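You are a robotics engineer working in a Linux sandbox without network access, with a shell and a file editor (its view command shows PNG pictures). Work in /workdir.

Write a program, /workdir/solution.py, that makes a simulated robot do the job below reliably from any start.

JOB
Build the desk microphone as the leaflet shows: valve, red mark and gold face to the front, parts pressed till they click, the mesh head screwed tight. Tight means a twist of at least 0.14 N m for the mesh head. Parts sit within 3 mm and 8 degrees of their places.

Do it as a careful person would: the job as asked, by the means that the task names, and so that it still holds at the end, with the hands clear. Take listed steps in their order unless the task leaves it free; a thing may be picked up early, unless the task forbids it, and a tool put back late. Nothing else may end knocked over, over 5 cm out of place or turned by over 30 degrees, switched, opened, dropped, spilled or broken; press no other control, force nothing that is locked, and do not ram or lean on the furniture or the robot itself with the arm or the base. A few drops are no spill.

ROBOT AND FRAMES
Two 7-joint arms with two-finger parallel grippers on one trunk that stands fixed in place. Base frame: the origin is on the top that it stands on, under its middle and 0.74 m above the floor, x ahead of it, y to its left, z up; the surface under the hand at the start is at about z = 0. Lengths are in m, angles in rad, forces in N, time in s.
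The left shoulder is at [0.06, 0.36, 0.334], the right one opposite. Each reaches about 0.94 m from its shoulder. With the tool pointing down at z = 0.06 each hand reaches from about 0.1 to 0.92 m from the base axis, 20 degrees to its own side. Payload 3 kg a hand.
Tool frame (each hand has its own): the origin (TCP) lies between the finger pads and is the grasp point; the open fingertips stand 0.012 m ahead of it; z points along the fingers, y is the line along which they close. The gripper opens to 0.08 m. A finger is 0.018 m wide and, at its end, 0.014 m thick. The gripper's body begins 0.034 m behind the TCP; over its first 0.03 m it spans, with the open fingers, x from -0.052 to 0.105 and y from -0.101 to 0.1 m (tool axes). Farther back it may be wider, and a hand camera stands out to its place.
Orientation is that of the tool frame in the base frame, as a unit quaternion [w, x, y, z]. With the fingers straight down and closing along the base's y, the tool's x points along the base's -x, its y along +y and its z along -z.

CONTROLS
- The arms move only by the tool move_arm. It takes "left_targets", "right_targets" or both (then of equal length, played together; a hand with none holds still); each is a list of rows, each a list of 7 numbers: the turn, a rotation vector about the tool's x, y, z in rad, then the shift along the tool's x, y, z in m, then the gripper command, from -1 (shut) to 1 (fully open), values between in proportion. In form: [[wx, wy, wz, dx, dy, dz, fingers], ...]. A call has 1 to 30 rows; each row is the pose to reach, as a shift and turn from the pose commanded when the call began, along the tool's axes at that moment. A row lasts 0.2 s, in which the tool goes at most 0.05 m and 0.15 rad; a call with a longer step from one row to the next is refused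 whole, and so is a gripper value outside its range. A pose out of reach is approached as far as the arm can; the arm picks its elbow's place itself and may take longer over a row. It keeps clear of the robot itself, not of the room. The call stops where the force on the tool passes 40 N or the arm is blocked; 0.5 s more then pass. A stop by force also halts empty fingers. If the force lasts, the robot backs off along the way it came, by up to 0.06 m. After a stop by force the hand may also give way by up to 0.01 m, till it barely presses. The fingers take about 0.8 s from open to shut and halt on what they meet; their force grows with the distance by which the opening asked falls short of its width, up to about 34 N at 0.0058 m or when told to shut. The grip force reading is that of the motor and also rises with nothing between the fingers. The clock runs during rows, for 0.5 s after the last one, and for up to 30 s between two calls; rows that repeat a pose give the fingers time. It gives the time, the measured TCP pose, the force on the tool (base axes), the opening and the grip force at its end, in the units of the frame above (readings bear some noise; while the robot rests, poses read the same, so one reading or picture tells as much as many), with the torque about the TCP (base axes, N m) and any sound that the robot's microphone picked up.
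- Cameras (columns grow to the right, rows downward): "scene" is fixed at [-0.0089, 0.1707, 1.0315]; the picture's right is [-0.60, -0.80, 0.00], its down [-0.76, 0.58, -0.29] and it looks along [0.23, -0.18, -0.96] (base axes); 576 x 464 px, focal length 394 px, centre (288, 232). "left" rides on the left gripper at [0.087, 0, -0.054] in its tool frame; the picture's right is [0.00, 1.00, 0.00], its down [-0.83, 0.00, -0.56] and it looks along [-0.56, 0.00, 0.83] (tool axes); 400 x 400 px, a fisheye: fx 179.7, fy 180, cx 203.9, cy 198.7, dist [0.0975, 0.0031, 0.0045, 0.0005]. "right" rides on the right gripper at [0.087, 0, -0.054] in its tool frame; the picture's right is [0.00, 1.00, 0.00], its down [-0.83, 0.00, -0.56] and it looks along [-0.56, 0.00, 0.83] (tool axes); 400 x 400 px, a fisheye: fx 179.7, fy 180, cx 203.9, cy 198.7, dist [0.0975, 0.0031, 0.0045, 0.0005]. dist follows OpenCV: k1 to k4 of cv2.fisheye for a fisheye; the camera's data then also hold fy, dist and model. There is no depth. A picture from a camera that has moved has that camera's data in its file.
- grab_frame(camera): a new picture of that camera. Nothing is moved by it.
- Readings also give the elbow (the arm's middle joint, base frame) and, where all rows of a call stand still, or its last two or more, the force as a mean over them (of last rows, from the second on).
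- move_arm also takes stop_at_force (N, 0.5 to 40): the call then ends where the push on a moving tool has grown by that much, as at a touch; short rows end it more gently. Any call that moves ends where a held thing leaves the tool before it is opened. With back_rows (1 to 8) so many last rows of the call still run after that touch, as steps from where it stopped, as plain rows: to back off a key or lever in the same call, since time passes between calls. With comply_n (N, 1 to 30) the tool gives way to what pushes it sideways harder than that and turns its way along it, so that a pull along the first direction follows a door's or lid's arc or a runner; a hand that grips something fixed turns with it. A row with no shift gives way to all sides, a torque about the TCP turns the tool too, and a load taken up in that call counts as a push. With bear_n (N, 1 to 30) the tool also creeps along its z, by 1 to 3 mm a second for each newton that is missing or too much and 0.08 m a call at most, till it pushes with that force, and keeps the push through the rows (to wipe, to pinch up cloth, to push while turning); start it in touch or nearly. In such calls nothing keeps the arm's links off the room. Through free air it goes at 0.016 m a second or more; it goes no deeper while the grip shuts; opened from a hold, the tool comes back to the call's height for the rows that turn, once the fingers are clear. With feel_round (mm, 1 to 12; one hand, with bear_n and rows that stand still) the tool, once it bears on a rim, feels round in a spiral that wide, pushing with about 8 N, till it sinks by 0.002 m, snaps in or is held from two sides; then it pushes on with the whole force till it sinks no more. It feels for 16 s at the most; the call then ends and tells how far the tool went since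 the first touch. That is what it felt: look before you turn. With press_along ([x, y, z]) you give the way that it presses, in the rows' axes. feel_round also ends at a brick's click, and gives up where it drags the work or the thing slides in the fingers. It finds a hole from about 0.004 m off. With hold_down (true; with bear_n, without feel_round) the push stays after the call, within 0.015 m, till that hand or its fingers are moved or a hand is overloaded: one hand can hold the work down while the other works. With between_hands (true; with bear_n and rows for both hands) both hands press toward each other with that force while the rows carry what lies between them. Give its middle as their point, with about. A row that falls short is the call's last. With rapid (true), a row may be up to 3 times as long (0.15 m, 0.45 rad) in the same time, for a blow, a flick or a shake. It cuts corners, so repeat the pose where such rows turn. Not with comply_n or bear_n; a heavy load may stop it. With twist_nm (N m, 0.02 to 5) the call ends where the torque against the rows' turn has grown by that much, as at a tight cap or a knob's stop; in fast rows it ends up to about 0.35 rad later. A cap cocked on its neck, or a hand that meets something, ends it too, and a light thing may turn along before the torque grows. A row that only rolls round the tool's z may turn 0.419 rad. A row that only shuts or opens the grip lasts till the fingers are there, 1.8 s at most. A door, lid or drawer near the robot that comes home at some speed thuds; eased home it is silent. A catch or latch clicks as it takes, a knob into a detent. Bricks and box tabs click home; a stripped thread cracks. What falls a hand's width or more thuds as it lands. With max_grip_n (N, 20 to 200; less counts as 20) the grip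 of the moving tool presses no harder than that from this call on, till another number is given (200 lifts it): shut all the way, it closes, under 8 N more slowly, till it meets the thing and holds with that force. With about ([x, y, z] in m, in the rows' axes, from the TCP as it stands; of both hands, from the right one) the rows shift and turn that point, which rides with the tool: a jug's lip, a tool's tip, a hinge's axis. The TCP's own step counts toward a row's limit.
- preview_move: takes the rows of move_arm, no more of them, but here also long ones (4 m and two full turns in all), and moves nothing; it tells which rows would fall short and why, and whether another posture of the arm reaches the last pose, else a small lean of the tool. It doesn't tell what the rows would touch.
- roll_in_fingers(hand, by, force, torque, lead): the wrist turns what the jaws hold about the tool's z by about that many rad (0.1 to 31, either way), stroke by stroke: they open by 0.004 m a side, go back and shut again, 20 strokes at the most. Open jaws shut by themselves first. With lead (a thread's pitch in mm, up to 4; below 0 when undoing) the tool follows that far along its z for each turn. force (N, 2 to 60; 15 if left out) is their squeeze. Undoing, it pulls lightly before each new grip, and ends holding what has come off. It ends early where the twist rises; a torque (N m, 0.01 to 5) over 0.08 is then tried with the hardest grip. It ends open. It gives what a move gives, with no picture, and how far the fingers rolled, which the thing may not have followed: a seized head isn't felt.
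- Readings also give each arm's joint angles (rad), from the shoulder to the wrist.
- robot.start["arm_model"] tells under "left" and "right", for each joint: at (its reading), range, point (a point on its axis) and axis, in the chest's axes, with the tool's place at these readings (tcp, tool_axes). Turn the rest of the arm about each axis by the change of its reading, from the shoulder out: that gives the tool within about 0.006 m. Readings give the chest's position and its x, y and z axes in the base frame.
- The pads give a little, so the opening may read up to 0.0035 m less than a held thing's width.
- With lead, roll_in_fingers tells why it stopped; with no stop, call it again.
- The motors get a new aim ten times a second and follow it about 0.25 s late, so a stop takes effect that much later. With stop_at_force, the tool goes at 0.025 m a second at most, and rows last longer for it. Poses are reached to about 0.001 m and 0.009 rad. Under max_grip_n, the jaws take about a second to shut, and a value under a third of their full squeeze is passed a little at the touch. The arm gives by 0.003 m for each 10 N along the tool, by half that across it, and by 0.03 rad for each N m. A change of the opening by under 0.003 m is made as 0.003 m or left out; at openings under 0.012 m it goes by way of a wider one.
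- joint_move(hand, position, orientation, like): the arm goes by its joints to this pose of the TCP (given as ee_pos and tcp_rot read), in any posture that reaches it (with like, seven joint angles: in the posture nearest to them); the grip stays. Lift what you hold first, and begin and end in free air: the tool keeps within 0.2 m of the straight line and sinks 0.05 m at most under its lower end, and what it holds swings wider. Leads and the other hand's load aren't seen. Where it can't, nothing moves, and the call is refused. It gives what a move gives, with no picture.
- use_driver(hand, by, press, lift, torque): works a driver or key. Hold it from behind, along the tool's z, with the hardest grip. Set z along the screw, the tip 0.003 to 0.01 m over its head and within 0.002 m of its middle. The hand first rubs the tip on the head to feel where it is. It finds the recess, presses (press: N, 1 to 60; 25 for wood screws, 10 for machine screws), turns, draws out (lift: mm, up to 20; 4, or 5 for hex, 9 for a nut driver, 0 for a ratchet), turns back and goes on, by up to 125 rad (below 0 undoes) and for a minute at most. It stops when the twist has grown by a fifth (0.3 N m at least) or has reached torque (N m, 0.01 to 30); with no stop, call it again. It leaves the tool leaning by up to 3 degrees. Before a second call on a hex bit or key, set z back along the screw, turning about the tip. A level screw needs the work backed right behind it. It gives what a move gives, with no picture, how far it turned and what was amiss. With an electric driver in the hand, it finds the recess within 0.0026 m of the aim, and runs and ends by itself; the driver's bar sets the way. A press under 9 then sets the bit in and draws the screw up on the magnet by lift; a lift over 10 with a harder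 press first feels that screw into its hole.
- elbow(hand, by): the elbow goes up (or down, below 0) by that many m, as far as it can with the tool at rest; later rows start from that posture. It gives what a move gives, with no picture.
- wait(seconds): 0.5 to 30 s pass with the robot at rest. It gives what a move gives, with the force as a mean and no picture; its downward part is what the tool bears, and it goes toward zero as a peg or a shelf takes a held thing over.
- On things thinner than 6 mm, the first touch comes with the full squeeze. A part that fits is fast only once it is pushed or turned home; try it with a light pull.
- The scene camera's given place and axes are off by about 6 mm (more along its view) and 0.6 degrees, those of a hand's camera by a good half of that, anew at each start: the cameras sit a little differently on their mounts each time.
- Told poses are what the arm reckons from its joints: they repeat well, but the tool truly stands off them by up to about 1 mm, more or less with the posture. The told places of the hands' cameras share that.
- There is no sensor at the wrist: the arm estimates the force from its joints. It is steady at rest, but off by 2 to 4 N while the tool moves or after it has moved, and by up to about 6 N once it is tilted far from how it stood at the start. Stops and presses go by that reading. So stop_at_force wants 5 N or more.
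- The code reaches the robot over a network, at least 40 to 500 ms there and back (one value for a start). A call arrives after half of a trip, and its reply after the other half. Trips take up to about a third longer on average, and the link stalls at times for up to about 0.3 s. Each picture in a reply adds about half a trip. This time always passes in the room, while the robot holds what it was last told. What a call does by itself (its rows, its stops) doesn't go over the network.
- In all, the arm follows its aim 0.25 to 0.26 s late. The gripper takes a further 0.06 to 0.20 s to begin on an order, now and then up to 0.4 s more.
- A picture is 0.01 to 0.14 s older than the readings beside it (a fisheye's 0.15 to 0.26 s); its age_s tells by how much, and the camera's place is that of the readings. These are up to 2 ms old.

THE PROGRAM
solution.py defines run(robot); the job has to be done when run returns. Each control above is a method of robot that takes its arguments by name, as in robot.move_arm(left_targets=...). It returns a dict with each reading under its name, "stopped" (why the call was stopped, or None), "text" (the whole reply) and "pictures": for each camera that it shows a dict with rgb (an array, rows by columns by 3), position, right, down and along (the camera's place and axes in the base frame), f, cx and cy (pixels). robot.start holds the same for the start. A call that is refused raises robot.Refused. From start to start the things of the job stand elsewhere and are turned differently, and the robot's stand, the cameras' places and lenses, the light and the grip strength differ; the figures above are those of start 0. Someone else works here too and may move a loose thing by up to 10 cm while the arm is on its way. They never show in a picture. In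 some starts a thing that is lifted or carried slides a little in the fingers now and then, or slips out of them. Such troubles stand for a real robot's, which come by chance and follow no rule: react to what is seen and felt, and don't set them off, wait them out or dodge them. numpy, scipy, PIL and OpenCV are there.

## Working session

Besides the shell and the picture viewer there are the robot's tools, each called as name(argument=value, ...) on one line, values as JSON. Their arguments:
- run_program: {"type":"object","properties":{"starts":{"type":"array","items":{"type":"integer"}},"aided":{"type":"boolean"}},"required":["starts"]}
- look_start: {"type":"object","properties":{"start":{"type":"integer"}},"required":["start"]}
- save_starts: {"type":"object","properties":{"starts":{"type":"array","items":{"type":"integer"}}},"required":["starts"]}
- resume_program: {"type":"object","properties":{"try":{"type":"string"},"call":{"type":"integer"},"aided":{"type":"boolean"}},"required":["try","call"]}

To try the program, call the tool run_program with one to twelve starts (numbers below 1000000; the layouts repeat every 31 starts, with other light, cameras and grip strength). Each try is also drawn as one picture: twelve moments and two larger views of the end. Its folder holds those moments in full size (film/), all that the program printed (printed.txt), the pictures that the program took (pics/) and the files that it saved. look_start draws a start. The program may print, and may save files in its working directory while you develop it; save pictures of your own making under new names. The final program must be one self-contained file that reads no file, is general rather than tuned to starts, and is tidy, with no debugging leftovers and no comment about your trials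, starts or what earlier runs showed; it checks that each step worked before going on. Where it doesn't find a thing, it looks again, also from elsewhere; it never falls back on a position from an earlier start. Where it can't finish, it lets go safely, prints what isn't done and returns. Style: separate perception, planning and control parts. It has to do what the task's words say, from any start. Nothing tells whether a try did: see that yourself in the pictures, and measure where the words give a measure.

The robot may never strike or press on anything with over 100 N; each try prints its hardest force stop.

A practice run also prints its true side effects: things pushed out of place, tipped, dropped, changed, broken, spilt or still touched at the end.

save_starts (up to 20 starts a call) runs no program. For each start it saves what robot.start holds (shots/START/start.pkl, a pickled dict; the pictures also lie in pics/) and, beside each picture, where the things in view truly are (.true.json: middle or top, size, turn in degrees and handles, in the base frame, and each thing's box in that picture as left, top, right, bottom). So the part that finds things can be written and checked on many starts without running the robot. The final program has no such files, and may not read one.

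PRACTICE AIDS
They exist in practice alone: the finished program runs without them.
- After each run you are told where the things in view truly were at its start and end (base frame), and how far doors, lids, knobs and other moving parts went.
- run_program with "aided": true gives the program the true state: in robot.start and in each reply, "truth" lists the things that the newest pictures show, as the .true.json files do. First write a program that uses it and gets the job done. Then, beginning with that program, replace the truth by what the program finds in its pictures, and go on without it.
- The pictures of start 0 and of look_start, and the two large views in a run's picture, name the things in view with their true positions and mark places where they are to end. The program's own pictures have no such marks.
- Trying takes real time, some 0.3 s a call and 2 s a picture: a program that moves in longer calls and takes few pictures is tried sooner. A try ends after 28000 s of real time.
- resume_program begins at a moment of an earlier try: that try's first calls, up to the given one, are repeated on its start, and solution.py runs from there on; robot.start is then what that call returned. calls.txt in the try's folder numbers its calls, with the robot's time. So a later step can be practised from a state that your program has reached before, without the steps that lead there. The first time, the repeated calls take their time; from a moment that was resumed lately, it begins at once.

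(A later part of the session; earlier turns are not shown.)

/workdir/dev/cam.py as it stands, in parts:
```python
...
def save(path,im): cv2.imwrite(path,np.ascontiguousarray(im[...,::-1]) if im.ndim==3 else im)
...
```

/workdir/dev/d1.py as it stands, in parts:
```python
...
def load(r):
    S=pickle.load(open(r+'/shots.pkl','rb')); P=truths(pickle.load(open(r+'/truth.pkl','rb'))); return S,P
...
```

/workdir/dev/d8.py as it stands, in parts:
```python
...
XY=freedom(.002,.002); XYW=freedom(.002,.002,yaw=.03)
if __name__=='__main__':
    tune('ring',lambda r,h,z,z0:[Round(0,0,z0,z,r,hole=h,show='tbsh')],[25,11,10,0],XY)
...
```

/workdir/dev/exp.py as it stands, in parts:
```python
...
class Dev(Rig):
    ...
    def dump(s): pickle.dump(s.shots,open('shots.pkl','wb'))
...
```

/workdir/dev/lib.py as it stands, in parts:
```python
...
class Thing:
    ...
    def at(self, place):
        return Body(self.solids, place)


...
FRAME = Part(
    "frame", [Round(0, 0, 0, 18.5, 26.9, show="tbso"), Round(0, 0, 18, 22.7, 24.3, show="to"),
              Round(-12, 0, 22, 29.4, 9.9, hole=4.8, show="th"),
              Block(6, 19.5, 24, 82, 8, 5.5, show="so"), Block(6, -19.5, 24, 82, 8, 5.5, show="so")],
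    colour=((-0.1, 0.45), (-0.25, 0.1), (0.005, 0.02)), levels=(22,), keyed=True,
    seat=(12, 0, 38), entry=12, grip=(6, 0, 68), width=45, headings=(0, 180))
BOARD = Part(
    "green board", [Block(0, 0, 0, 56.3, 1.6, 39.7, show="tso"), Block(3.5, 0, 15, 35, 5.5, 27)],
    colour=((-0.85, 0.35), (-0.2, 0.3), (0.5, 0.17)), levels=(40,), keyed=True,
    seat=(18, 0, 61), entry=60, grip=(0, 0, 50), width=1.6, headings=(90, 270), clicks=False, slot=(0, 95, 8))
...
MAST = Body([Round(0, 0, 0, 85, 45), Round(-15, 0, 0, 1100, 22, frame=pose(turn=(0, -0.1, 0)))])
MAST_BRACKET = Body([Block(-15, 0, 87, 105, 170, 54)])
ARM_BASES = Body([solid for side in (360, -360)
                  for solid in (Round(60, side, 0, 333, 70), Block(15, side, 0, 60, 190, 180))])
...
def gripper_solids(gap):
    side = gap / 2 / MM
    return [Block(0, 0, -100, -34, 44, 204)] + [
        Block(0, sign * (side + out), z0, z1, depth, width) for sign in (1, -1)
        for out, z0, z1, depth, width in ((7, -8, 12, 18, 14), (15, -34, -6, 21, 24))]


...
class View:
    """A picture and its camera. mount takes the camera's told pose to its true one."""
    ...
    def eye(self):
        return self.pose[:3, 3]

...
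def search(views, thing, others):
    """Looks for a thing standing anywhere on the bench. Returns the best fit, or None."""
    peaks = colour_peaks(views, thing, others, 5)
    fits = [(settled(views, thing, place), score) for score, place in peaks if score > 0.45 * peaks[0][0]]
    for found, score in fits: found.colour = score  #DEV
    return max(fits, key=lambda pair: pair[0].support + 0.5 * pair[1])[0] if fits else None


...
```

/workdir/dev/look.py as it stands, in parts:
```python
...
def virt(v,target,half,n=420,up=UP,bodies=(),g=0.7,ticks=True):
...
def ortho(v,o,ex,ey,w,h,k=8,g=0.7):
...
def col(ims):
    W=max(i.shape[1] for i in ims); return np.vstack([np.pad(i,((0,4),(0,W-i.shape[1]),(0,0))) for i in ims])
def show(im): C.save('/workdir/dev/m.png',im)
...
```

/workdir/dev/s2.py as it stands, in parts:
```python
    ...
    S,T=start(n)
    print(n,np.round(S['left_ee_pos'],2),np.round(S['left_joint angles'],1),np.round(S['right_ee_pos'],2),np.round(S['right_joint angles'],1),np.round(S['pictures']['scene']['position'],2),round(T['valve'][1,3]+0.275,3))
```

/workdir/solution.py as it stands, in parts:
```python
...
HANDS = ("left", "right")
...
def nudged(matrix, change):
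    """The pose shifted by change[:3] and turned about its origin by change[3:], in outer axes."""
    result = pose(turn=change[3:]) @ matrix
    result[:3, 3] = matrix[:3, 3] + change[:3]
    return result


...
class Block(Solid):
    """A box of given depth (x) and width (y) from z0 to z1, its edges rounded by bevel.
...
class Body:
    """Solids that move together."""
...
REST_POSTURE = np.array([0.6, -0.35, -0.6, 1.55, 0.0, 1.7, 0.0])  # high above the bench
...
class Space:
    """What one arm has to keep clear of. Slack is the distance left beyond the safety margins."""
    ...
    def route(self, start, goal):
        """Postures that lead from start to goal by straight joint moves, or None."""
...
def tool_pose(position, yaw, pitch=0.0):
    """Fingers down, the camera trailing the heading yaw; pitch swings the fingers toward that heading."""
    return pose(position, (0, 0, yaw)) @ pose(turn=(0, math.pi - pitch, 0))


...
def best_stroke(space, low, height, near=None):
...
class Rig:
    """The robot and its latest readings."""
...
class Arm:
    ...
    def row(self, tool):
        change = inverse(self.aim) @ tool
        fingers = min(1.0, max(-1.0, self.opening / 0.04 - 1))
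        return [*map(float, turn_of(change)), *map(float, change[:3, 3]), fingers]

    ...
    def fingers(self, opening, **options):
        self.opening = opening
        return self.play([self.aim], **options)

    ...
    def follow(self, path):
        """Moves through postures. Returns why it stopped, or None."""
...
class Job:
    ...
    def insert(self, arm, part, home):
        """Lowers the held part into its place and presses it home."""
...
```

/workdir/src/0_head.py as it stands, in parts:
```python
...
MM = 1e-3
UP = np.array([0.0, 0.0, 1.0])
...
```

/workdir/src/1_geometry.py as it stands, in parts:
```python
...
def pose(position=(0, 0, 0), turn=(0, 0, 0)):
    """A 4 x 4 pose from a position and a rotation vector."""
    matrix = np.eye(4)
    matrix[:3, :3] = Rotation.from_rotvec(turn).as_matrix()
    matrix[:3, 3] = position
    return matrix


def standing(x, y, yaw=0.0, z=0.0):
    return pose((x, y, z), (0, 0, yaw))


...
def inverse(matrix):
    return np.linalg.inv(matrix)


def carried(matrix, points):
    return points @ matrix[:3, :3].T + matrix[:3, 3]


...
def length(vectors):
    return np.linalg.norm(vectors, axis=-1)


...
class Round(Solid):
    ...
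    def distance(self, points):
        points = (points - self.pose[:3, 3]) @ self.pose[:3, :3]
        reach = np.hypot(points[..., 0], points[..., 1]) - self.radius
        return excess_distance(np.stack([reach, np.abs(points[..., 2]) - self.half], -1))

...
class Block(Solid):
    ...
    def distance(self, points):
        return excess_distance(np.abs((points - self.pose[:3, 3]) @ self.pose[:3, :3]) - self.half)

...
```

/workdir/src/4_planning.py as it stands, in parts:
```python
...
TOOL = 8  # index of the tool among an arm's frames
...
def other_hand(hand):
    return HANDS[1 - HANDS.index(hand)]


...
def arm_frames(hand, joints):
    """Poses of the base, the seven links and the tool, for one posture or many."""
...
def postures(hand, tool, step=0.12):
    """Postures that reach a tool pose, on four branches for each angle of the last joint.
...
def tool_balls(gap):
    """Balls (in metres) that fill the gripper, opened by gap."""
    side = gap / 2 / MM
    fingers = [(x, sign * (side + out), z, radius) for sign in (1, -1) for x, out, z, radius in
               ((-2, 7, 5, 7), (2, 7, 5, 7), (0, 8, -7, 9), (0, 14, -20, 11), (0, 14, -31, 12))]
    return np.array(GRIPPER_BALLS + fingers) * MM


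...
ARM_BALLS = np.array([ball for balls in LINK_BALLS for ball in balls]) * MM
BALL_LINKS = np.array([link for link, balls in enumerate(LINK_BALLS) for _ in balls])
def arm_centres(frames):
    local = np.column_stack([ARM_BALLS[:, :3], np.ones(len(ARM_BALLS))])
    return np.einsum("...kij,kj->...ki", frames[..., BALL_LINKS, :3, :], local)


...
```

```bash
cd /workdir/dev && cat > c1.py <<'E'
from exp import *
def report(hand,q,other,gap=0.06,top=4):
    F=arm_frames(hand,np.array(q)); C=arm_centres(F); R=ARM_BALLS[:,3]; B=tool_balls(gap); G=carried(F[TOOL],B[:,:3])
    P=np.vstack([C,G]); RR=np.concatenate([R,B[:,3]]); names=['L%d.%d'%(l,i) for i,l in enumerate(BALL_LINKS)]+['g%s'%(b[:3]*1000).round().astype(int) for b in B]
    link=np.concatenate([BALL_LINKS,[8]*len(B)])
    O=arm_centres(arm_frames(other_hand(hand),np.array(other))); out=[]
    for n,b in (('mast',MAST),('bracket',MAST_BRACKET),('bases',ARM_BASES)):
        d=b.distance(P)-RR; d[link<3]=9; i=d.argmin(); out.append((d[i],n,names[i]))
    D=length(P[:,None]-O[None])-RR[:,None]-R; i,j=np.unravel_index(D.argmin(),D.shape); out.append((D[i,j],'other',names[i],names[j]))
    D=length(P[:,None]-P[None])-RR[:,None]-RR; D[link[:,None]-link[None]<3]=9; i,j=np.unravel_index(D.argmin(),D.shape); out.append((D[i,j],'self',names[i],names[j]))
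    return ' | '.join('%.0f %s'%(o[0]*1000,' '.join(o[1:])) for o in sorted(out)[:top])
if __name__=='__main__':
    R=pickle.load(open('/workdir/runs/016_start33/rec.pkl','rb'))
    for i in (98,101,105,110,113,114):
        r=R['calls'][i-1]['reply']; print(i,r['left_joint angles'],r['left_ee_pos'],report('left',r['left_joint angles'],r['right_joint angles']),[l for l in r['text'].split('\n') if 'allow' in l and l.startswith('left')])
    print(R['calls'][100]['reply'].keys())
E
python c1.py; cat ../runs/016_start33/printed.txt; grep -i refus ../runs/015*/printed.txt | head
```

```text
98 [1.337, 0.45, 0.026, 2.049, -0.028, 0.642, 1.155] [0.1832, -0.2231, 0.1177] 25 bases g[  9 -90 -46] | 39 other g[  9 -90 -46] L1.7 | 71 self g[  0  26 -80] L5.23 | 98 mast L5.27 []
101 [1.337, 0.454, 0.024, 2.049, -0.024, 0.639, 1.162] [0.1836, -0.2231, 0.1161] 27 bases g[  9 -90 -46] | 41 other g[  9 -90 -46] L1.7 | 71 self g[  0  26 -80] L5.23 | 98 mast L5.27 ["left joints allow a turn about the tool's z of: [0.0, -1.222]"]
105 [1.337, 0.454, 0.024, 2.051, -0.024, 0.637, 1.161] [0.1838, -0.2226, 0.1154] 27 bases g[  9 -90 -46] | 41 other g[  9 -90 -46] L1.7 | 71 self g[  0  26 -80] L5.23 | 98 mast L5.27 ["left joints allow a turn about the tool's z of: [0.0, -1.222]"]
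110 [1.344, 0.443, 0.016, 2.058, -0.017, 0.642, 1.267] [0.184, -0.2201, 0.1181] 36 bases g[  9 -90 -46] | 50 other g[  9 -90 -46] L1.7 | 70 self g[  0  26 -80] L5.23 | 97 mast L5.27 []
113 [1.344, 0.485, 0.016, 2.056, -0.019, 0.602, 1.274] [0.1842, -0.22, 0.0977] 36 bases g[  9 -90 -46] | 51 other g[  9 -90 -46] L0.2 | 70 self g[  0  26 -80] L5.23 | 98 mast L5.27 ["left joints allow a turn about the tool's z of: [0.0, -0.349]"]
114 [1.344, 0.55, 0.016, 2.046, -0.023, 0.548, 1.278] [0.1842, -0.2199, 0.0681] 36 bases g[  9 -90 -46] | 44 other g[  9 -90 -46] L0.2 | 70 self g[  0  26 -80] L5.23 | 97 mast L3.16 ["left joints allow a turn about the tool's z of: [0.0, -0.349]"]
dict_keys(['stopped', 'text', 'time', 'left_ee_pos', 'left_tcp_rot', 'left_wrist_force', 'left_moment', 'left_finger_gap', 'left_finger_force', 'left_joint angles', 'left_elbow', 'left hand out of reach, approached as far as the arm can', 'right_ee_pos', 'right_tcp_rot', 'right_wrist_force', 'right_moment', 'right_finger_gap', 'right_finger_force', 'right_joint angles', 'right_elbow', "left joints allow a turn about the tool's z of", 'chest position', 'chest axes', 'head pan, tilt', 'truth', 'pictures'])
the fingers missed the frame
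Gave up: the mesh head does not click
../runs/015_start37/printed.txt:frame 9; refused it found no way there; nothing moved
../runs/015_start37/printed.txt:refused it found no way there; nothing moved
../runs/015_start37/printed.txt:refused it found no way there; nothing moved
../runs/015_start54/printed.txt:refused it found no way there; nothing moved
../runs/015_start54/printed.txt:refused it found no way there; nothing moved
../runs/015_start54/printed.txt:refused it found no way there; nothing moved
../runs/015_start54/printed.txt:frame 4; refused it found no way there; nothing moved
../runs/015_start54/printed.txt:refused it found no way there; nothing moved
../runs/015_start54/printed.txt:head 8; refused it found no way there; nothing moved
../runs/015_start54/printed.txt:refused it found no way there; nothing moved
```

```bash
cd /workdir && cat > dev/e_prev.py <<'E'
import sys; sys.path.insert(0,'/workdir/dev')
from exp import *
def run(robot):
    rig=Rig(robot); out=[]; rng=np.random.default_rng(1)
    def space(h): return Space(h,[Body([Block(300,0,0,190,600,1200)])],rig.arms[other_hand(h)].joints,0.06)
    def go(h,q):
        p=space(h).route(rig.arms[h].joints,q); return p is not None and not rig.arms[h].follow(p)
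    for h in HANDS: rig.arms[h].fingers(0.06); go(h,REST_POSTURE)
    for h,s in (('left',1),('right',-1)):
        a=rig.arms[h]
        for (x,y),yaws in (((0.3,-0.2),(-60,-20,20,60,100)),((0.3,0.15),(-100,-50,0,50)),((0.25,0),(-90,-45,0,45))):
            for yaw in yaws:
                T=tool_pose((x,s*y,0.26),s*math.radians(yaw)); st=best_stroke(space(h),T,0,a.joints)
                if st.posture is None or not go(h,st.posture): print('skip',h,x,y,yaw); continue
                for k in range(7):
                    z=rng.uniform(0.015,0.2); pitch=rng.choice([0,0,0.17,-0.17,-0.35,0.35])
                    cy={-0.2:-0.36,0.15:0.36,0:0}[y]; ang=math.radians(rng.uniform(-10,70) if y<0 else rng.uniform(-70,10) if y>0 else rng.uniform(-50,50))
                    c=np.array([0.06 if y else 0,s*cy,z]); d=np.array([math.cos(ang),s*math.sin(ang),0])
                    A=tool_pose(c+0.27*d,s*math.radians(yaw),pitch); B=tool_pose(c+0.05*d,s*math.radians(yaw),pitch)
                    rows=[a.row(A)]+[a.row(nudged(A,np.r_[-d*0.22*i/22,0,0,0])) for i in range(1,23)]
                    r=robot.preview_move(**{h+'_targets':rows})
                    out.append(dict(hand=h,q=a.joints,other=rig.arms[other_hand(h)].joints,A=A,d=d,text=r['text']))
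        go(h,REST_POSTURE)
    pickle.dump(out,open('prev.pkl','wb')); print(len(out)); print(out[0]['text'][:900])
E
cp solution.py dev/solution_016.py; cp dev/e_prev.py solution.py
```

```text
(no output)
```

run_program(starts=[33])

```text
start 33: the program ran to its end; ended at 130 s after 226 calls; force stops 0; side effects: none; picture: runs/017_start33/film.png
truly, at the start (base frame, m): microphone foot middle [0.232, -0.063, 0.025], turned -112.0 degrees; damper ring middle [0.224, 0.118, 0.005], turned -101.0 degrees; green amplifier board middle [0.32, -0.21, 0.036], turned -90.0 degrees; body sleeve middle [0.341, 0.292, 0.035], turned -88.0 degrees; transformer can middle [0.291, 0.108, 0.016], turned -114.0 degrees; microphone frame middle [0.178, -0.22, 0.041], turned -95.0 degrees; glass valve middle [0.315, -0.275, 0.038], turned -90.0 degrees; head plate middle [0.253, -0.341, 0.011], turned -113.0 degrees; gold capsule middle [0.315, -0.33, 0.037], turned -90.0 degrees; mesh head middle [0.143, 0.101, 0.032], turned -73.0 degrees; cream knob middle [0.338, 0.09, 0.009], turned -83.0 degrees; cream knob middle [0.176, 0.263, 0.009], turned -79.0 degrees; pop screen middle [0.315, -0.405, 0.091], turned -90.0 degrees; microphone leaflet middle [0.5, -0.018, 0.133], turned -100.0 degrees
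truly, at the end (base frame, m): microphone foot middle [0.232, -0.063, 0.025], turned -112.0 degrees; damper ring middle [0.224, 0.118, 0.005], turned -101.0 degrees; green amplifier board middle [0.32, -0.21, 0.036], turned -90.0 degrees; body sleeve middle [0.341, 0.292, 0.035], turned -88.0 degrees; transformer can middle [0.291, 0.108, 0.016], turned -114.0 degrees; microphone frame middle [0.178, -0.22, 0.041], turned -95.0 degrees; glass valve middle [0.315, -0.275, 0.038], turned -90.0 degrees; head plate middle [0.253, -0.341, 0.011], turned -113.0 degrees; gold capsule middle [0.315, -0.33, 0.037], turned -90.0 degrees; mesh head middle [0.143, 0.101, 0.032], turned -73.0 degrees; cream knob middle [0.338, 0.09, 0.009], turned -83.0 degrees; cream knob middle [0.176, 0.263, 0.009], turned -79.0 degrees; pop screen middle [0.315, -0.405, 0.091], turned -90.0 degrees
182
left hand would fall short: row 1, 2, 3, 4, 5, 6, 7, 8, 9, 10, 11, 12, 13, 14, 15, 16, 17, 18, 19, 20, 21, 22, 23 (row 1: the arm is stretched; short by 0.028 m and 0.052 rad; no clear posture reaches the last pose from here)
```

```bash
cd /workdir/dev && cat > c2.py <<'E'
from c1 import *
import re
O=pickle.load(open('/workdir/runs/017_start33/prev.pkl','rb'))
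for o in O:
    m=re.search(r'row ([\d, ]+) \(row (\d+): ([^;]*);',o['text'])
    if not m: print('none',o['text'][:80]); continue
    k=int(m.group(2)); why=m.group(3)
    if k==1: print('--',why); continue
    T=nudged(o['A'],np.r_[-o['d']*0.01*(k-1.5),0,0,0]); Q=postures(o['hand'],T,0.02); Q=Q[~np.isnan(Q).any(1)]
    if not len(Q): print('noik',why); continue
    q=Q[(np.abs(Q-o['q'])@np.array([1,.3,2,.3,1,.3,.5])).argmin()]
    print(o['hand'][0],why[:28],(T[:3,3]*1000).round(),report(o['hand'],q,o['other'],top=2))
E
python c2.py | sort | uniq -c | cut -c5-150
```

```text
  5 -- joint 2, 4 at its end (1 is at the shoulder)
  9 -- joint 4 at its end (1 is at the shoulder)
  1 -- joint 4, 7 at its end (1 is at the shoulder)
  6 -- the arm is stretched
  2 -- the arm would meet the robot's body
  1 l joint 4 at its end (1 is at  [195. 144. 112.] 61 self g[  0 -77 -76] L5.23 | 86 bases g[ -9  90 -46]
  1 l joint 4 at its end (1 is at  [205. 162.  83.] 66 self g[  0 -77 -76] L5.23 | 91 bases g[  9  90 -46]
  1 l joint 4 at its end (1 is at  [213. 182.  63.] 57 bases g[ 88   0 -58] | 66 self g[ 88   0 -58] L0.2
  1 l joint 4 at its end (1 is at  [234. 187.  68.] 70 self g[  0 -26 -80] L5.23 | 91 bases g[ 88   0 -58]
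  1 l joint 4 at its end (1 is at  [291. 279.  93.] 69 self g[  0  77 -76] L5.24 | 75 bases g[  9 -90 -46]
  1 l joint 4 at its end (1 is at  [300. 309.  85.] 71 self g[  0  26 -80] L5.23 | 73 bases g[  9 -90 -46]
  1 l the arm would meet the other [ 121. -251.  168.] -4 bases g[ 88   0 -58] | 11 other g[ 88   0 -58] L1.5
  1 l the arm would meet the other [ 124. -208.  164.] -51 mast L5.25 | -12 bases g[ 88   0 -58]
  1 l the arm would meet the other [ 129. -199.  196.] 3 bases g[  9 -90 -46] | 19 other g[  0 -77 -76] L2.9
  1 l the arm would meet the other [ 140. -264.  109.] -12 bases g[ 88   0 -58] | 2 other g[ 88   0 -58] L1.6
  1 l the arm would meet the other [ 161. -205.  148.] -33 mast L4.21 | 5 other L5.24 L2.9
  1 l the arm would meet the other [ 166. -196.   63.] 2 other L6.32 L2.9 | 14 mast L4.22
  1 l the arm would meet the other [ 167. -278.  134.] -13 bases g[ 88   0 -58] | -0 other g[ 88   0 -58] L1.6
  1 l the arm would meet the other [ 173. -269.  159.] -8 bases g[  9 -90 -46] | 5 other g[  9 -90 -46] L1.6
  1 l the arm would meet the other [ 178. -295.  154.] -3 bases g[  0 -77 -76] | 8 other g[  0 -77 -76] L1.5
  1 l the arm would meet the other [ 192. -332.  149.] -13 bases g[ 88   0 -58] | -5 other L5.24 L2.9
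  1 l the arm would meet the other [ 199. -272.  185.] -16 bases g[ 88   0 -58] | -3 other g[ 88   0 -58] L1.6
  1 l the arm would meet the other [ 204. -347.  141.] -4 bases g[ 88   0 -58] | 9 other g[ 88   0 -58] L1.6
  1 l the arm would meet the other [ 218. -313.  154.] -11 bases g[  0 -77 -76] | 2 other g[  0 -77 -76] L1.6
  1 l the arm would meet the other [ 220. -319.  161.] -0 bases g[  9 -90 -46] | 12 other g[  9 -90 -46] L1.6
  1 l the arm would meet the other [ 229. -315.  191.] -1 bases g[  0 -77 -76] | 7 other g[  0 -77 -76] L1.5
  1 l the arm would meet the other [ 234. -344.  163.] -12 mast L4.22 | 17 other L5.24 L2.8
  1 l the arm would meet the other [ 295. -237.  177.] -13 mast L4.22 | 5 bases L5.24
  1 l the arm would meet the robot [ 138. -170.   45.] 21 bases g[ -9 -90 -46] | 38 other g[  9 -90 -46] L0.0
  1 l the arm would meet the robot [ 142. -194.   20.] 29 bases g[ 88   0 -58] | 30 other g[ 88   0 -58] L0.0
  1 l the arm would meet the robot [ 143. -206.   43.] 29 bases g[ 88   0 -58] | 37 other g[ 88   0 -58] L0.0
  1 l the arm would meet the robot [ 150. -247.  137.] 6 bases g[  0  77 -76] | 18 other g[  0  77 -76] L1.6
  1 l the arm would meet the robot [ 151. -222.   54.] 28 bases g[ 88   0 -58] | 36 other g[ 88   0 -58] L0.2
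  1 l the arm would meet the robot [ 159. -216.   42.] 31 bases g[ 88   0 -58] | 40 other g[ 88   0 -58] L0.2
  1 l the arm would meet the robot [ 171. -176.   30.] -39 mast L4.22 | 17 bases g[ 88   0 -58]
  1 l the arm would meet the robot [ 173. -128.  148.] -61 mast L5.25 | 42 other L5.24 L2.9
  1 l the arm would meet the robot [ 183. -131.  109.] 43 other L6.32 L2.9 | 65 bases L6.32
  1 l the arm would meet the robot [ 202. -241.  110.] 27 bases g[  9 -90 -46] | 41 other g[  9 -90 -46] L1.7
  1 l the arm would meet the robot [ 222. -219.   67.] -54 mast L4.22 | 5 other L5.29 L2.9
  1 l the arm would meet the robot [ 223. -236.   93.] 38 bases g[  0  77 -76] | 52 other g[  9  90 -46] L0.2
  1 l the arm would meet the robot [ 243. -197.   66.] -55 mast L4.22 | 8 bases L5.24
  1 l the arm would meet the robot [ 244. -376.  100.] -23 bases L5.24 | -6 other L5.24 L1.5
  1 l the arm would meet the robot [ 249. -281.   93.] 33 bases g[  9 -90 -46] | 47 other g[  9 -90 -46] L0.2
  1 l the arm would meet the robot [ 250. -282.   99.] 31 bases g[  0 -77 -76] | 45 other g[  0 -77 -76] L1.7
  1 l the arm would meet the robot [ 251. -323.   53.] 38 bases g[ 88   0 -58] | 46 other g[ 88   0 -58] L0.2
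  1 l the arm would meet the robot [ 265. -349.   27.] 31 other g[ -9  90 -46] L0.0 | 32 bases g[ -9  90 -46]
  1 l the arm would meet the robot [ 55.  -1. 108.] -9 bracket g[  2 -37   5] | 11 mast g[ -2 -37   5]
  1 l the arm would meet the robot [ 57.  32. 119.] -10 mast g[ 88   0 -58] | 2 bracket g[ -2 -37   5]
  1 l the arm would meet the robot [ 57. -32. 153.] -11 mast L6.32 | 38 bracket g[ 2 37  5]
  1 l the arm would meet the robot [ 65.   8. 140.] -13 mast L5.24 | 23 bracket g[ 2 37  5]
  1 l the arm would meet the robot [ 74.  14. 172.] -1 mast g[  0 -77 -76] | 41 self L5.29 L1.3
  1 l the arm would meet the robot [ 76. -86. 182.] -13 mast L5.24 | 73 self g[  0  26 -80] L5.23
  1 l the arm would meet the robot [ 77. -36. 160.] -9 mast L5.24 | 43 bracket g[-2 37  5]
  1 l the arm would meet the robot [ 79. -31. 150.] -7 mast L5.24 | 34 bracket g[ 2 37  5]
  1 l the arm would meet the robot [ 84. -44.  39.] -19 mast g[ 88   0 -58] | -18 bracket g[  0  26 -80]
  1 l the arm would meet the robot [ 92.  23. 155.] -7 mast L5.24 | 38 bracket g[ -2 -37   5]
  1 l the arm would meet the robot [ 95.   4. 143.] -11 mast L5.24 | 26 bracket g[  2 -37   5]
  1 l the arm would meet the robot [ 96. -42.  71.] -12 bracket g[ 88   0 -58] | 8 mast g[ 88   0 -58]
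  1 l the arm would meet the robot [ 98. -60. 128.] -8 mast L5.24 | 12 bracket g[-2 37  5]
  1 l the arm would meet the robot [113. -24.  85.] -11 bracket g[  0 -44 -20] | 17 mast g[  9 -90 -46]
  1 l the arm would meet the robot [125.  -5.  98.] 15 bracket g[ 88   0 -58] | 15 mast g[ 88   0 -58]
  1 l the arm would meet the robot [136. -94.  44.] -3 bracket g[ -9  90 -46] | 9 mast L5.24
  1 l the arm would meet the robot [165.   8. 158.] -14 mast L5.24 | 58 self g[  0  77 -76] L5.23
  1 l the arm would meet the robot [175. 228.  16.] 6 bases g[  9 -90 -46] | 28 self g[  9 -90 -46] L0.0
  1 l the arm would meet the robot [183. 196.  29.] 8 bases g[ -9  90 -46] | 34 self g[ -9  90 -46] L0.0
  1 l the arm would meet the robot [185.  13.  29.] 22 bracket g[  0  77 -76] | 53 mast g[  0  77 -76]
  1 l the arm would meet the robot [225. 239.  39.] 31 bases g[ 88   0 -58] | 38 self g[ 88   0 -58] L0.0
  1 l the arm would meet the robot [238. 259.  40.] 31 bases g[  9  90 -46] | 34 self g[  9  90 -46] L0.0
  1 l the arm would meet the robot [79. 53. 58.] -9 bracket g[-41 -11 -50] | 7 mast g[ -9 -72 -46]
  1 l the arm would meet the robot [93. 21. 87.] -13 bracket g[  0 -38  -7] | 6 mast g[ -2 -37   5]
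  4 noik joint 2, 4 at its end (1 is at the shoulder)
  6 noik joint 4 at its end (1 is at the shoulder)
  1 noik the arm would meet the other arm
  9 noik the arm would meet the robot's body
  5 none every row is in reach
  1 r joint 1, 4 at its end (1 is  [ 136. -191.   27.] 35 bases g[ 88   0 -58] | 46 self g[ 88   0 -58] L0.0
  1 r joint 4 at its end (1 is at  [ 163. -116.  107.] 58 self g[  0  77 -76] L5.23 | 66 mast L6.30
  1 r joint 4 at its end (1 is at  [ 186. -185.   48.] 33 bases g[ 88   0 -58] | 46 self g[ 88   0 -58] L0.2
  1 r joint 4 at its end (1 is at  [ 205. -163.   86.] 63 self g[  0  77 -76] L5.23 | 77 bases g[ -9 -90 -46]
  1 r joint 4 at its end (1 is at  [ 206. -202.   64.] 48 bases g[ 88   0 -58] | 61 self g[ 88   0 -58] L0.2
  1 r joint 4 at its end (1 is at  [ 245. -251.   60.] 55 bases g[ 88   0 -58] | 66 self g[ 88   0 -58] L0.2
  1 r joint 4 at its end (1 is at  [ 261. -259.   80.] 60 bases g[  9 -90 -46] | 70 self g[  9 -90 -46] L0.2
  1 r joint 4 at its end (1 is at  [ 263. -391.   54.] 45 bases g[ -9  90 -46] | 52 self g[ -9  90 -46] L0.0
  1 r joint 4 at its end (1 is at  [ 288. -245.  112.] 76 self g[  0 -26 -80] L5.23 | 88 bases g[ 88   0 -58]
  1 r joint 4 at its end (1 is at  [ 294. -337.   65.] 62 bases g[ -9  90 -46] | 70 self g[ -9  90 -46] L0.0
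  1 r joint 4 at its end (1 is at  [ 301. -275.   96.] 77 self g[  0  26 -80] L5.23 | 87 bases g[  9 -90 -46]
  1 r joint 4 at its end (1 is at  [ 304. -339.   81.] 80 self g[  0   0 -80] L5.23 | 90 bases g[  9 -90 -46]
  1 r the arm would meet the other [134. 191. 192.] 19 other g[  0  77 -76] L2.9 | 26 bases g[  0  77 -76]
  1 r the arm would meet the other [162. 257. 139.] -43 mast L4.21 | -4 bases g[ 88   0 -58]
  1 r the arm would meet the other [175. 256. 152.] -3 bases g[  9  90 -46] | 11 other g[  9  90 -46] L1.6
  1 r the arm would meet the other [178. 217. 190.] -14 mast L4.21 | 9 bases g[ 88   0 -58]
  1 r the arm would meet the other [192. 300. 127.] -1 bases g[  0  77 -76] | 12 other g[  0  77 -76] L1.6
  1 r the arm would meet the other [206. 230. 193.] -3 mast L4.22 | 19 other L5.24 L2.9
  1 r the arm would meet the other [207. 286. 122.] -7 bases g[  9 -90 -46] | 7 other g[  9 -90 -46] L1.7
  1 r the arm would meet the other [227. 309. 154.] -3 bases g[ 88   0 -58] | 9 other g[ 88   0 -58] L1.6
  1 r the arm would meet the other [230. 286. 177.] -1 bases g[ 88   0 -58] | 11 other g[ 88   0 -58] L1.6
  1 r the arm would meet the other [232. 327. 126.] 4 bases g[  9  90 -46] | 17 other g[  0  77 -76] L1.6
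  1 r the arm would meet the other [235. 352. 142.] 7 bases L5.24 | 13 other L5.24 L2.8
  1 r the arm would meet the other [244. 375.  45.] -30 mast L3.16 | -19 bases L5.29
  1 r the arm would meet the other [285. 364.  37.] -21 bases L5.24 | -9 other L5.24 L1.6
  1 r the arm would meet the robot [ 134. -191.   26.] 26 bases g[ 88   0 -58] | 34 self g[ 88   0 -58] L0.0
  1 r the arm would meet the robot [ 151. -176.   28.] 50 bases g[ 88   0 -58] | 64 bracket L5.24
  1 r the arm would meet the robot [ 200. -239.   16.] -5 bases g[  9  90 -46] | 26 self g[  9  90 -46] L0.0
  1 r the arm would meet the robot [ 56.  33. 119.] -4 mast L5.24 | 2 bracket g[ -2 -37   5]
  1 r the arm would meet the robot [ 74. -15. 195.] 0 mast g[  0  77 -76] | 62 self L6.30 L2.9
  1 r the arm would meet the robot [ 84.  14. 198.] -12 mast L5.24 | 74 self g[  0  26 -80] L5.23
  1 r the arm would meet the robot [ 88.  88. 176.] 11 mast g[ 88   0 -58] | 68 self g[  0 -77 -76] L5.23
  1 r the arm would meet the robot [ 88. -35.  39.] -14 bracket g[ 88   0 -58] | 6 mast g[ 88   0 -58]
  1 r the arm would meet the robot [ 88. -37.  54.] -17 bracket g[  9  54 -46] | 3 mast g[  9  90 -46]
  1 r the arm would meet the robot [ 90.  31. 146.] -1 mast g[ 88   0 -58] | 33 bracket g[  2 -37   5]
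  1 r the arm would meet the robot [ 92. -24. 190.] -6 mast L5.24 | 73 bracket g[-2 37  5]
  1 r the arm would meet the robot [102. -26. 163.] 6 mast g[ 88   0 -58] | 54 bracket g[ 2 37  5]
  1 r the arm would meet the robot [103.  21. 103.] -11 bracket g[ 2 37  5] | 10 mast g[  9  90 -46]
  1 r the arm would meet the robot [107. -41.  67.] -36 mast L5.24 | -13 bracket g[  0  44 -31]
  1 r the arm would meet the robot [110.  95.  22.] -11 bracket g[ 88   0 -58] | -10 mast L5.24
  1 r the arm would meet the robot [113. -23. 103.] -2 bracket g[ 0 38 -7] | 9 mast L5.24
  1 r the arm would meet the robot [114.  17. 141.] 11 mast g[ 88   0 -58] | 46 bracket g[  2 -37   5]
  1 r the arm would meet the robot [115.   7.  70.] -11 bracket g[  0  44 -31] | 16 mast g[  0  44 -20]
  1 r the arm would meet the robot [123.  24. 110.] 19 mast g[ 88   0 -58] | 27 bracket g[ 88   0 -58]
  1 r the arm would meet the robot [128.  68. 173.] -35 mast L5.28 | 58 self g[  0 -77 -76] L5.23
  1 r the arm would meet the robot [128. 199.  26.] 23 bases g[  9  54 -46] | 35 other g[  9  90 -46] L0.0
  1 r the arm would meet the robot [136.  93.  46.] -3 bracket g[  9 -90 -46] | 9 mast L5.24
  1 r the arm would meet the robot [138. 238. 162.] -6 bases g[ -9  90 -46] | 7 other g[ -9  90 -46] L1.6
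  1 r the arm would meet the robot [155.   7.  66.] -23 bracket g[ 88   0 -58] | -11 mast g[ 88   0 -58]
  1 r the arm would meet the robot [163. 206.  19.] 2 mast L4.22 | 8 bases g[ 88   0 -58]
  1 r the arm would meet the robot [166.  56. 155.] -39 mast L5.28 | 58 self g[  0 -77 -76] L5.23
  1 r the arm would meet the robot [183. -24.  40.] 28 bracket g[  0 -77 -76] | 56 mast g[ 88   0 -58]
  1 r the arm would meet the robot [192.  36.  34.] 24 bracket g[  0 -77 -76] | 52 mast g[  0 -77 -76]
  1 r the arm would meet the robot [212. 295.  55.] 27 bases g[ 88   0 -58] | 36 other g[ 88   0 -58] L0.2
  1 r the arm would meet the robot [218. 229.  86.] 31 bases g[  0 -77 -76] | 34 other L5.24 L2.9
  1 r the arm would meet the robot [229. 244.  66.] 36 bases g[  0 -77 -76] | 45 other g[  9 -90 -46] L0.2
  1 r the arm would meet the robot [233. 216.  30.] 13 bases g[ 88   0 -58] | 38 mast L3.16
  1 r the arm would meet the robot [238. 281. 107.] 27 bases g[  9 -90 -46] | 42 other g[  9 -90 -46] L1.7
  1 r the arm would meet the robot [244. 270.  50.] 33 bases g[  9  90 -46] | 40 other g[  9  90 -46] L0.0
  1 r the arm would meet the robot [245. 347.  24.] 16 bases L5.24 | 23 other g[  9  90 -46] L0.0
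  1 r the arm would meet the robot [246. 201. 101.] -59 mast L4.22 | -2 other L5.24 L2.9
  1 r the arm would meet the robot [248. 308. 101.] 19 bases L6.32 | 30 other L6.32 L2.8
  1 r the arm would meet the robot [250. 283.  61.] 36 bases g[  9 -90 -46] | 44 other g[  9 -90 -46] L0.2
  1 r the arm would meet the robot [255. 349.  27.] 4 bases L5.24 | 17 other L5.24 L1.5
  1 r the arm would meet the robot [265. 297.  39.] 37 bases g[ 88   0 -58] | 43 other g[ 88   0 -58] L0.0
  1 r the arm would meet the robot [265. 372.  86.] 14 bases L5.24 | 27 other L5.24 L1.5
  1 r the arm would meet the robot [65. 55. 61.] -6 mast L5.24 | -5 bracket g[ 88   0 -58]
  1 r the arm would meet the robot [79. 31. 66.] -24 mast L5.24 | 0 bracket g[  0  44 -20]
  1 r the arm would meet the robot [95. -7. 55.] -20 bracket g[  9  36 -46] | -2 mast g[  9  72 -46]
```

```bash
cd /workdir/dev && cat > c3.py <<'E'
from c1 import *
import re, cam as C
O=pickle.load(open('/workdir/runs/017_start33/prev.pkl','rb'))
B=tool_balls(0.06); free=[]; hit=[]
for o in O:
    m=re.search(r'row ([\d, ]+) \(row (\d+): ([^;]*);',o['text']); k=int(m.group(2)) if m else 24; why=m.group(3) if m else ''
    s=1 if o['d'][1]*0+o['A'][1,3]>0 else -1
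    for j in range(1,k):
        T=nudged(o['A'],np.r_[-o['d']*0.01*(j-1),0,0,0]); G=carried(T,B[:,:3]); free.append(np.c_[G,B[:,3]])
    if 'body' in why and k>1:
        T=nudged(o['A'],np.r_[-o['d']*0.01*(k-1),0,0,0]); G=carried(T,B[:,:3]); hit.append((np.c_[G,B[:,3]],o))
F=np.vstack(free); ims=[]
for z in (0.02,0.05,0.08,0.11,0.14,0.17):
    im=np.full((420,420,3),255,np.uint8); P=lambda x,y:(int((x+0.05)*1400),int((0.5-abs(y))*1400))
    for x,y,zz,r in F:
        if abs(zz-z)<r: cv2.circle(im,P(x,y),int(1400*math.sqrt(r*r-(zz-z)**2)),(150,220,150),-1)
    for r in (0.07,0.1): cv2.circle(im,P(0.06,0.36),int(1400*r),(0,0,255),1)
    cv2.rectangle(im,P(-0.08,0.45),P(0.11,0.27),(0,0,255),1); cv2.putText(im,str(z),(5,15),0,0.5,(0,0,0)); ims.append(im)
C.save('m.png',np.vstack([np.hstack(ims[:3]),np.hstack(ims[3:])]))
E
python c3.py
```

```text
(no output)
```

View /workdir/dev/m.png

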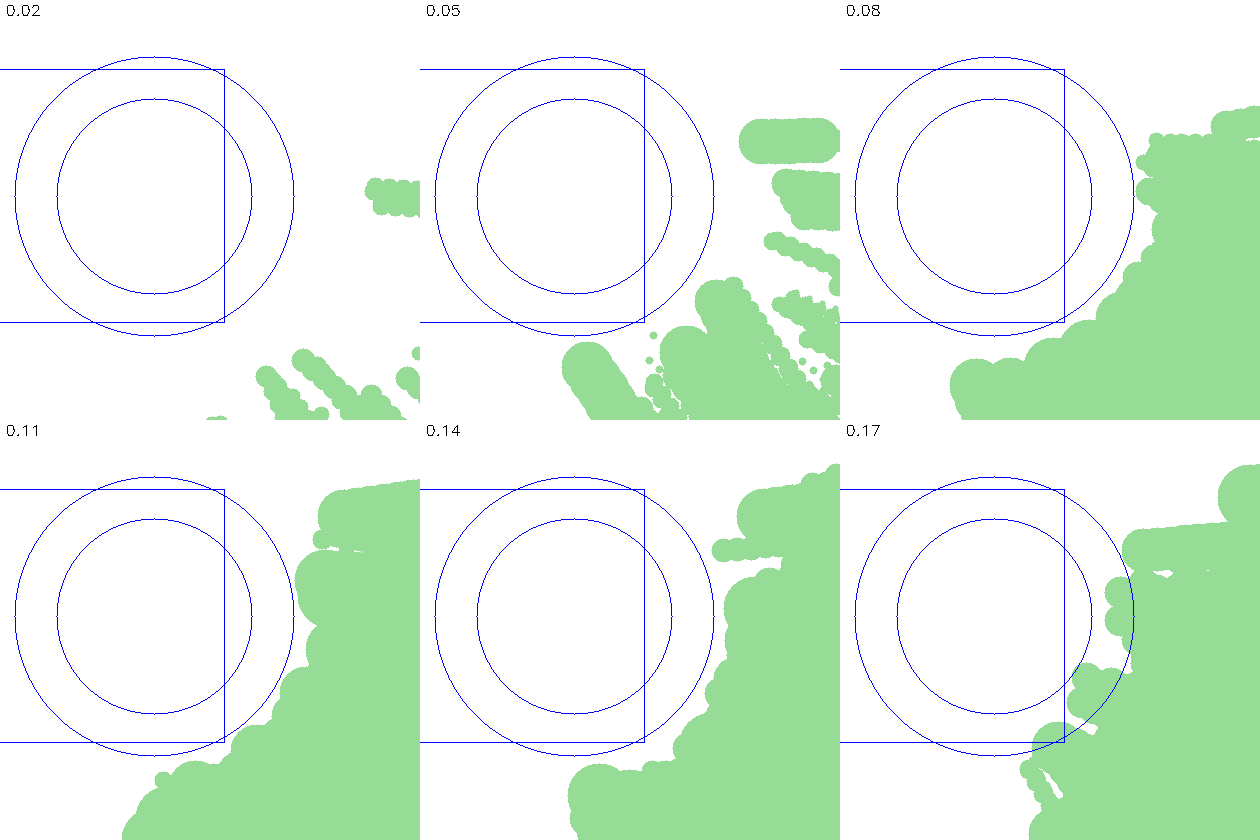

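```bash
cd /workdir/dev && grep -n "" ../runs/016_start40/log.txt | sed -n '/----- frame/,$p' | cut -d: -f2- | cut -c1-250; cat > rec.py <<'E'
"loads a recorded run"
from look import *
class Rec:
    def __init__(s,run):
        s.R=pickle.load(open(f'/workdir/runs/{run}/rec.pkl','rb')); s.calls=s.R['calls']; s.notes=s.R['notes']
    def reply(s,i): return s.calls[i-1]['reply']
    def tool(s,i,h):
        r=s.reply(i) if h+'_ee_pos' in s.reply(i) else s.reply(i-1); w,x,y,z=r[h+'_tcp_rot']; return pose(r[h+'_ee_pos'],Rotation.from_quat([x,y,z,w]).as_rotvec())
    def gap(s,i,h): return (s.reply(i) if h+'_ee_pos' in s.reply(i) else s.reply(i-1))[h+'_finger_gap']
    def view(s,i,mount=None):
        h=s.calls[i-1]['args']['camera']; p=dict(s.reply(i)['pictures'][h]); p['rgb']=cv2.imdecode(p['rgb'],1)
        if mount is None: mount=next((n['mount'] for n in s.notes if n.get('hand')==h and 'mount' in n),np.eye(4))
        return View(p,mount,[Body(gripper_solids(s.gap(i,h)),s.tool(i,h)),MAST,MAST_BRACKET,ARM_BASES])
    def find(s,kind,part=None): return [n for n in s.notes if n['kind']==kind and (part is None or n.get('part')==part)]
E
cat > v1.py <<'E'
from rec import *
rows=[]
for run,foot in (('016_start33',standing(.2324,-.061,math.radians(-21.7))),('016_start40',None)):
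    R=Rec(run)
    if foot is None: foot=inverse(inverse(R.find('after','frame')[0]['place']))@pose(-np.array(FRAME.seat)*MM)
    fr=FRAME.at(foot@pose(np.array(FRAME.seat)*MM)); ims=[]
    for n in R.find('load','green board'):
        v=R.view(n['call']); T=R.tool(n['call'],n['hand']); b=BOARD.at(T@n['held'])
        ims+=[cv2.resize((v.rgb**.7*255).astype(np.uint8),(400,400))][:len(ims)==0]+[virt(v,carried(fr.pose,np.array([.006,0,.085])),0.05,420,bodies=[fr,b])]
    rows.append(row(ims))
show(col(rows))
E
python v1.py
```

```text
 99    0 ----- frame
 99    0 plan frame left cost 1.61 pitch 0 [ 1.3  0.3  0.2  2.3 -0.1  0.5  1.3] [ 1.   0.1  0.1  2.4 -0.   0.5  1.1] slack 4 25
106    0    check frame [ 127. -165.    0.] [  0.    0.  -13.6] 0.82 162
110    0    check frame [ 126.9 -164.6    0. ] [  0.    0.  -13.3] 0.73 197
110    0 at grip [-0.4 -0.3 -0.1] [0.  0.1 0.3]
111  154 gripped gap 44.5 37.90 [ 1.7 -1.  -0.6] [ 6.2 -0.  68.1] [  0.5 179.9  -0. ]
116    0    load [-0.  -0.6 -0.2] [ 0.1 -0.1 -0. ] 0.80 174
116    0    check foot [246.4 -82.7   0. ] [ 0.   0.  -1.9] 0.94 75
119    0    load [ 0.1 -0.4 -0.1] [ 0.1 -0.2 -0. ] 0.76 174
119    0    check foot [246.6 -82.5   0. ] [ 0.   0.  -1.8] 0.94 85
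120  162 before [-0.1 -0.   0.1] [-0.1 -0.2  0.1]
121  165    ~ move_arm stop: stopped in row 11 (left hand): the force on the tool changed by as much as was asked; the 
121  165 touch 1.2 [ 1.8  1.2 -1.5] [0.063 0.091]
122  166 bear 11 1.0 [2.1 2.  8.9] [0.163 0.191]
123  168 bear 15 0.9 [ 1.4  3.5 13.7] [0.163 0.091]
124  170 bear 18 0.9 [ 0.8  3.  16.5] [0.263 0.291]
125  171    ~ move_arm heard: snap
125  171 bear 21 -0.2 [-1.1  1.6 17. ] [0.063 0.791]
129    0 after [ 0.1  0.  -0. ] [ 0.  -0.  -0.3] 0.81 167
129    0 ----- green board
129    0 plan green board left cost 2.85 pitch -10 [ 1.1  0.6  0.1  1.8 -0.2  0.9 -0.3] [ 1.6  0.1 -0.4  2.3 -0.   0.9 -0.4] slack 4 6
133    0    racked [ 313.7 -210.     8. ] [ 0.   3.7 -0.3] 0.86 37
137    0    racked [ 315.  -208.4    8. ] [ 0.   0.8 -0.3] 0.53 50
137    0 at grip [-1.3 -1.2 -0.6] [-0.1 -0.1  0.1]
139  186 gripped gap 1.1 37.90 [1.1 2.4 0.1] [-8.7 -0.1 50.6] [122.3 122.1  10.7]
144    0    load [-0.6 -0.1 -0. ] [-0. -0.  0.] 0.82 28
144    0    check foot [246.1 -82.2   0. ] [ 0.   0.  -1.7] 0.91 102
147    0    load [-0.7 -0.2 -0. ] [ 0. -0.  0.] 0.78 28
147    0    check foot [246.  -82.1   0. ] [ 0.   0.  -1.7] 0.94 104
148  194 before [-0.4  0.4 -0.6] [-0.   0.   0.1]
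149  196    ~ move_arm stop: stopped in row 3 (left hand): the force on the tool changed by as much as was asked; the c
149  196 touch 59.0 [3.4 0.7 0.1] [0.404 0.251]
150  213    ~ move_arm the left tool went since the first touch: [-0.0026, -0.0043, -0.001]
150  213 felt 57.8 [3.5 3.8 7.6] [-1.896 -4.249]
151  214    ~ move_arm stop: stopped in row 4 (left hand): the force on the tool changed by as much as was asked; the c
151  214 touch 58.2 [2.  0.7 0.5] [-2.996 -4.349]
152  220    ~ move_arm the left tool went since the first touch: [-0.0032, 0.0007, -0.016] stop: stopped in row 1 (left hand): it sank and bears again, or is held from two sides; the comm
152  220 felt 42.1 [ 1.5 -0.7  0.8] [-5.896 -4.149]
153  221    ~ move_arm stop: stopped in row 3 (left hand): the force on the tool changed by as much as was asked; the c
153  221 touch 42.1 [1.  0.9 1.4] [-5.896 -4.049]
154  231    ~ move_arm the left tool went since the first touch: [-0.0052, 0.0039, -0.036] stop: stopped in row 1 (left hand): it sank and bears again, or is held from two sides; the comm
154  231 felt 5.9 [2.6 2.  0.4] [-11.096  -0.149]
154  231 GAVE UP the green board does not go in
154  231 real 244 s, cpu 15 s
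```

View /workdir/dev/m.png

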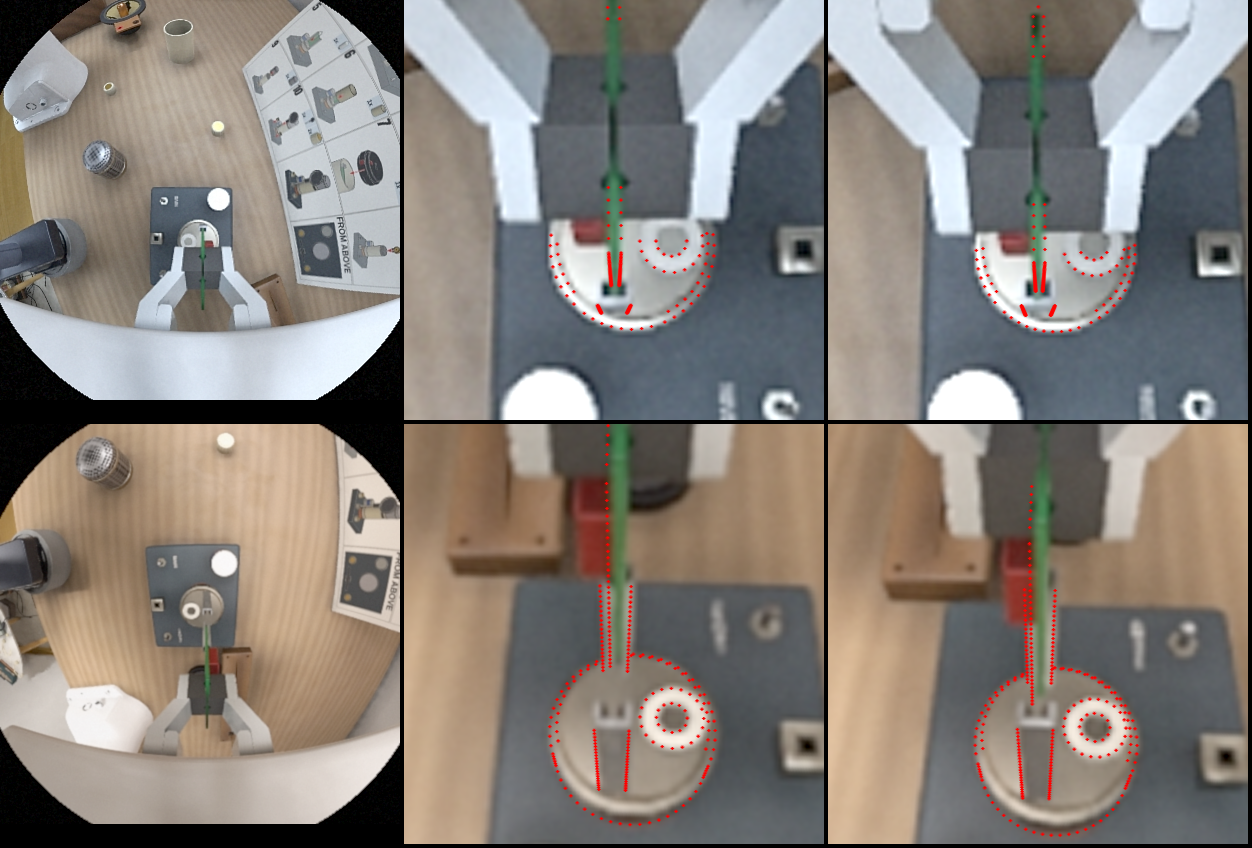

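```bash
cd /workdir/dev && cat > v2.py <<'E'
from rec import *
OBS=pickle.load(open('D15.pkl','rb')); ims=[]
for V,T in OBS['frame'][:1]:
    V=sorted(V,key=lambda v:length(v.eye-carried(T,UP*.082)))
    for v in V[:5]:
        print((carried(inverse(T),v.eye)*1000).round())
        ims.append(ortho(v,carried(T,UP*0.082),T[:3,0],T[:3,1],(-4,16),(-28,28),12))
show(row(ims))
E
python v2.py
```

```text
[-28.  22. 146.]
[ 40.  17. 143.]
[-32. -42. 139.]
[ 49. -37. 134.]
[  7.  61. 134.]
```

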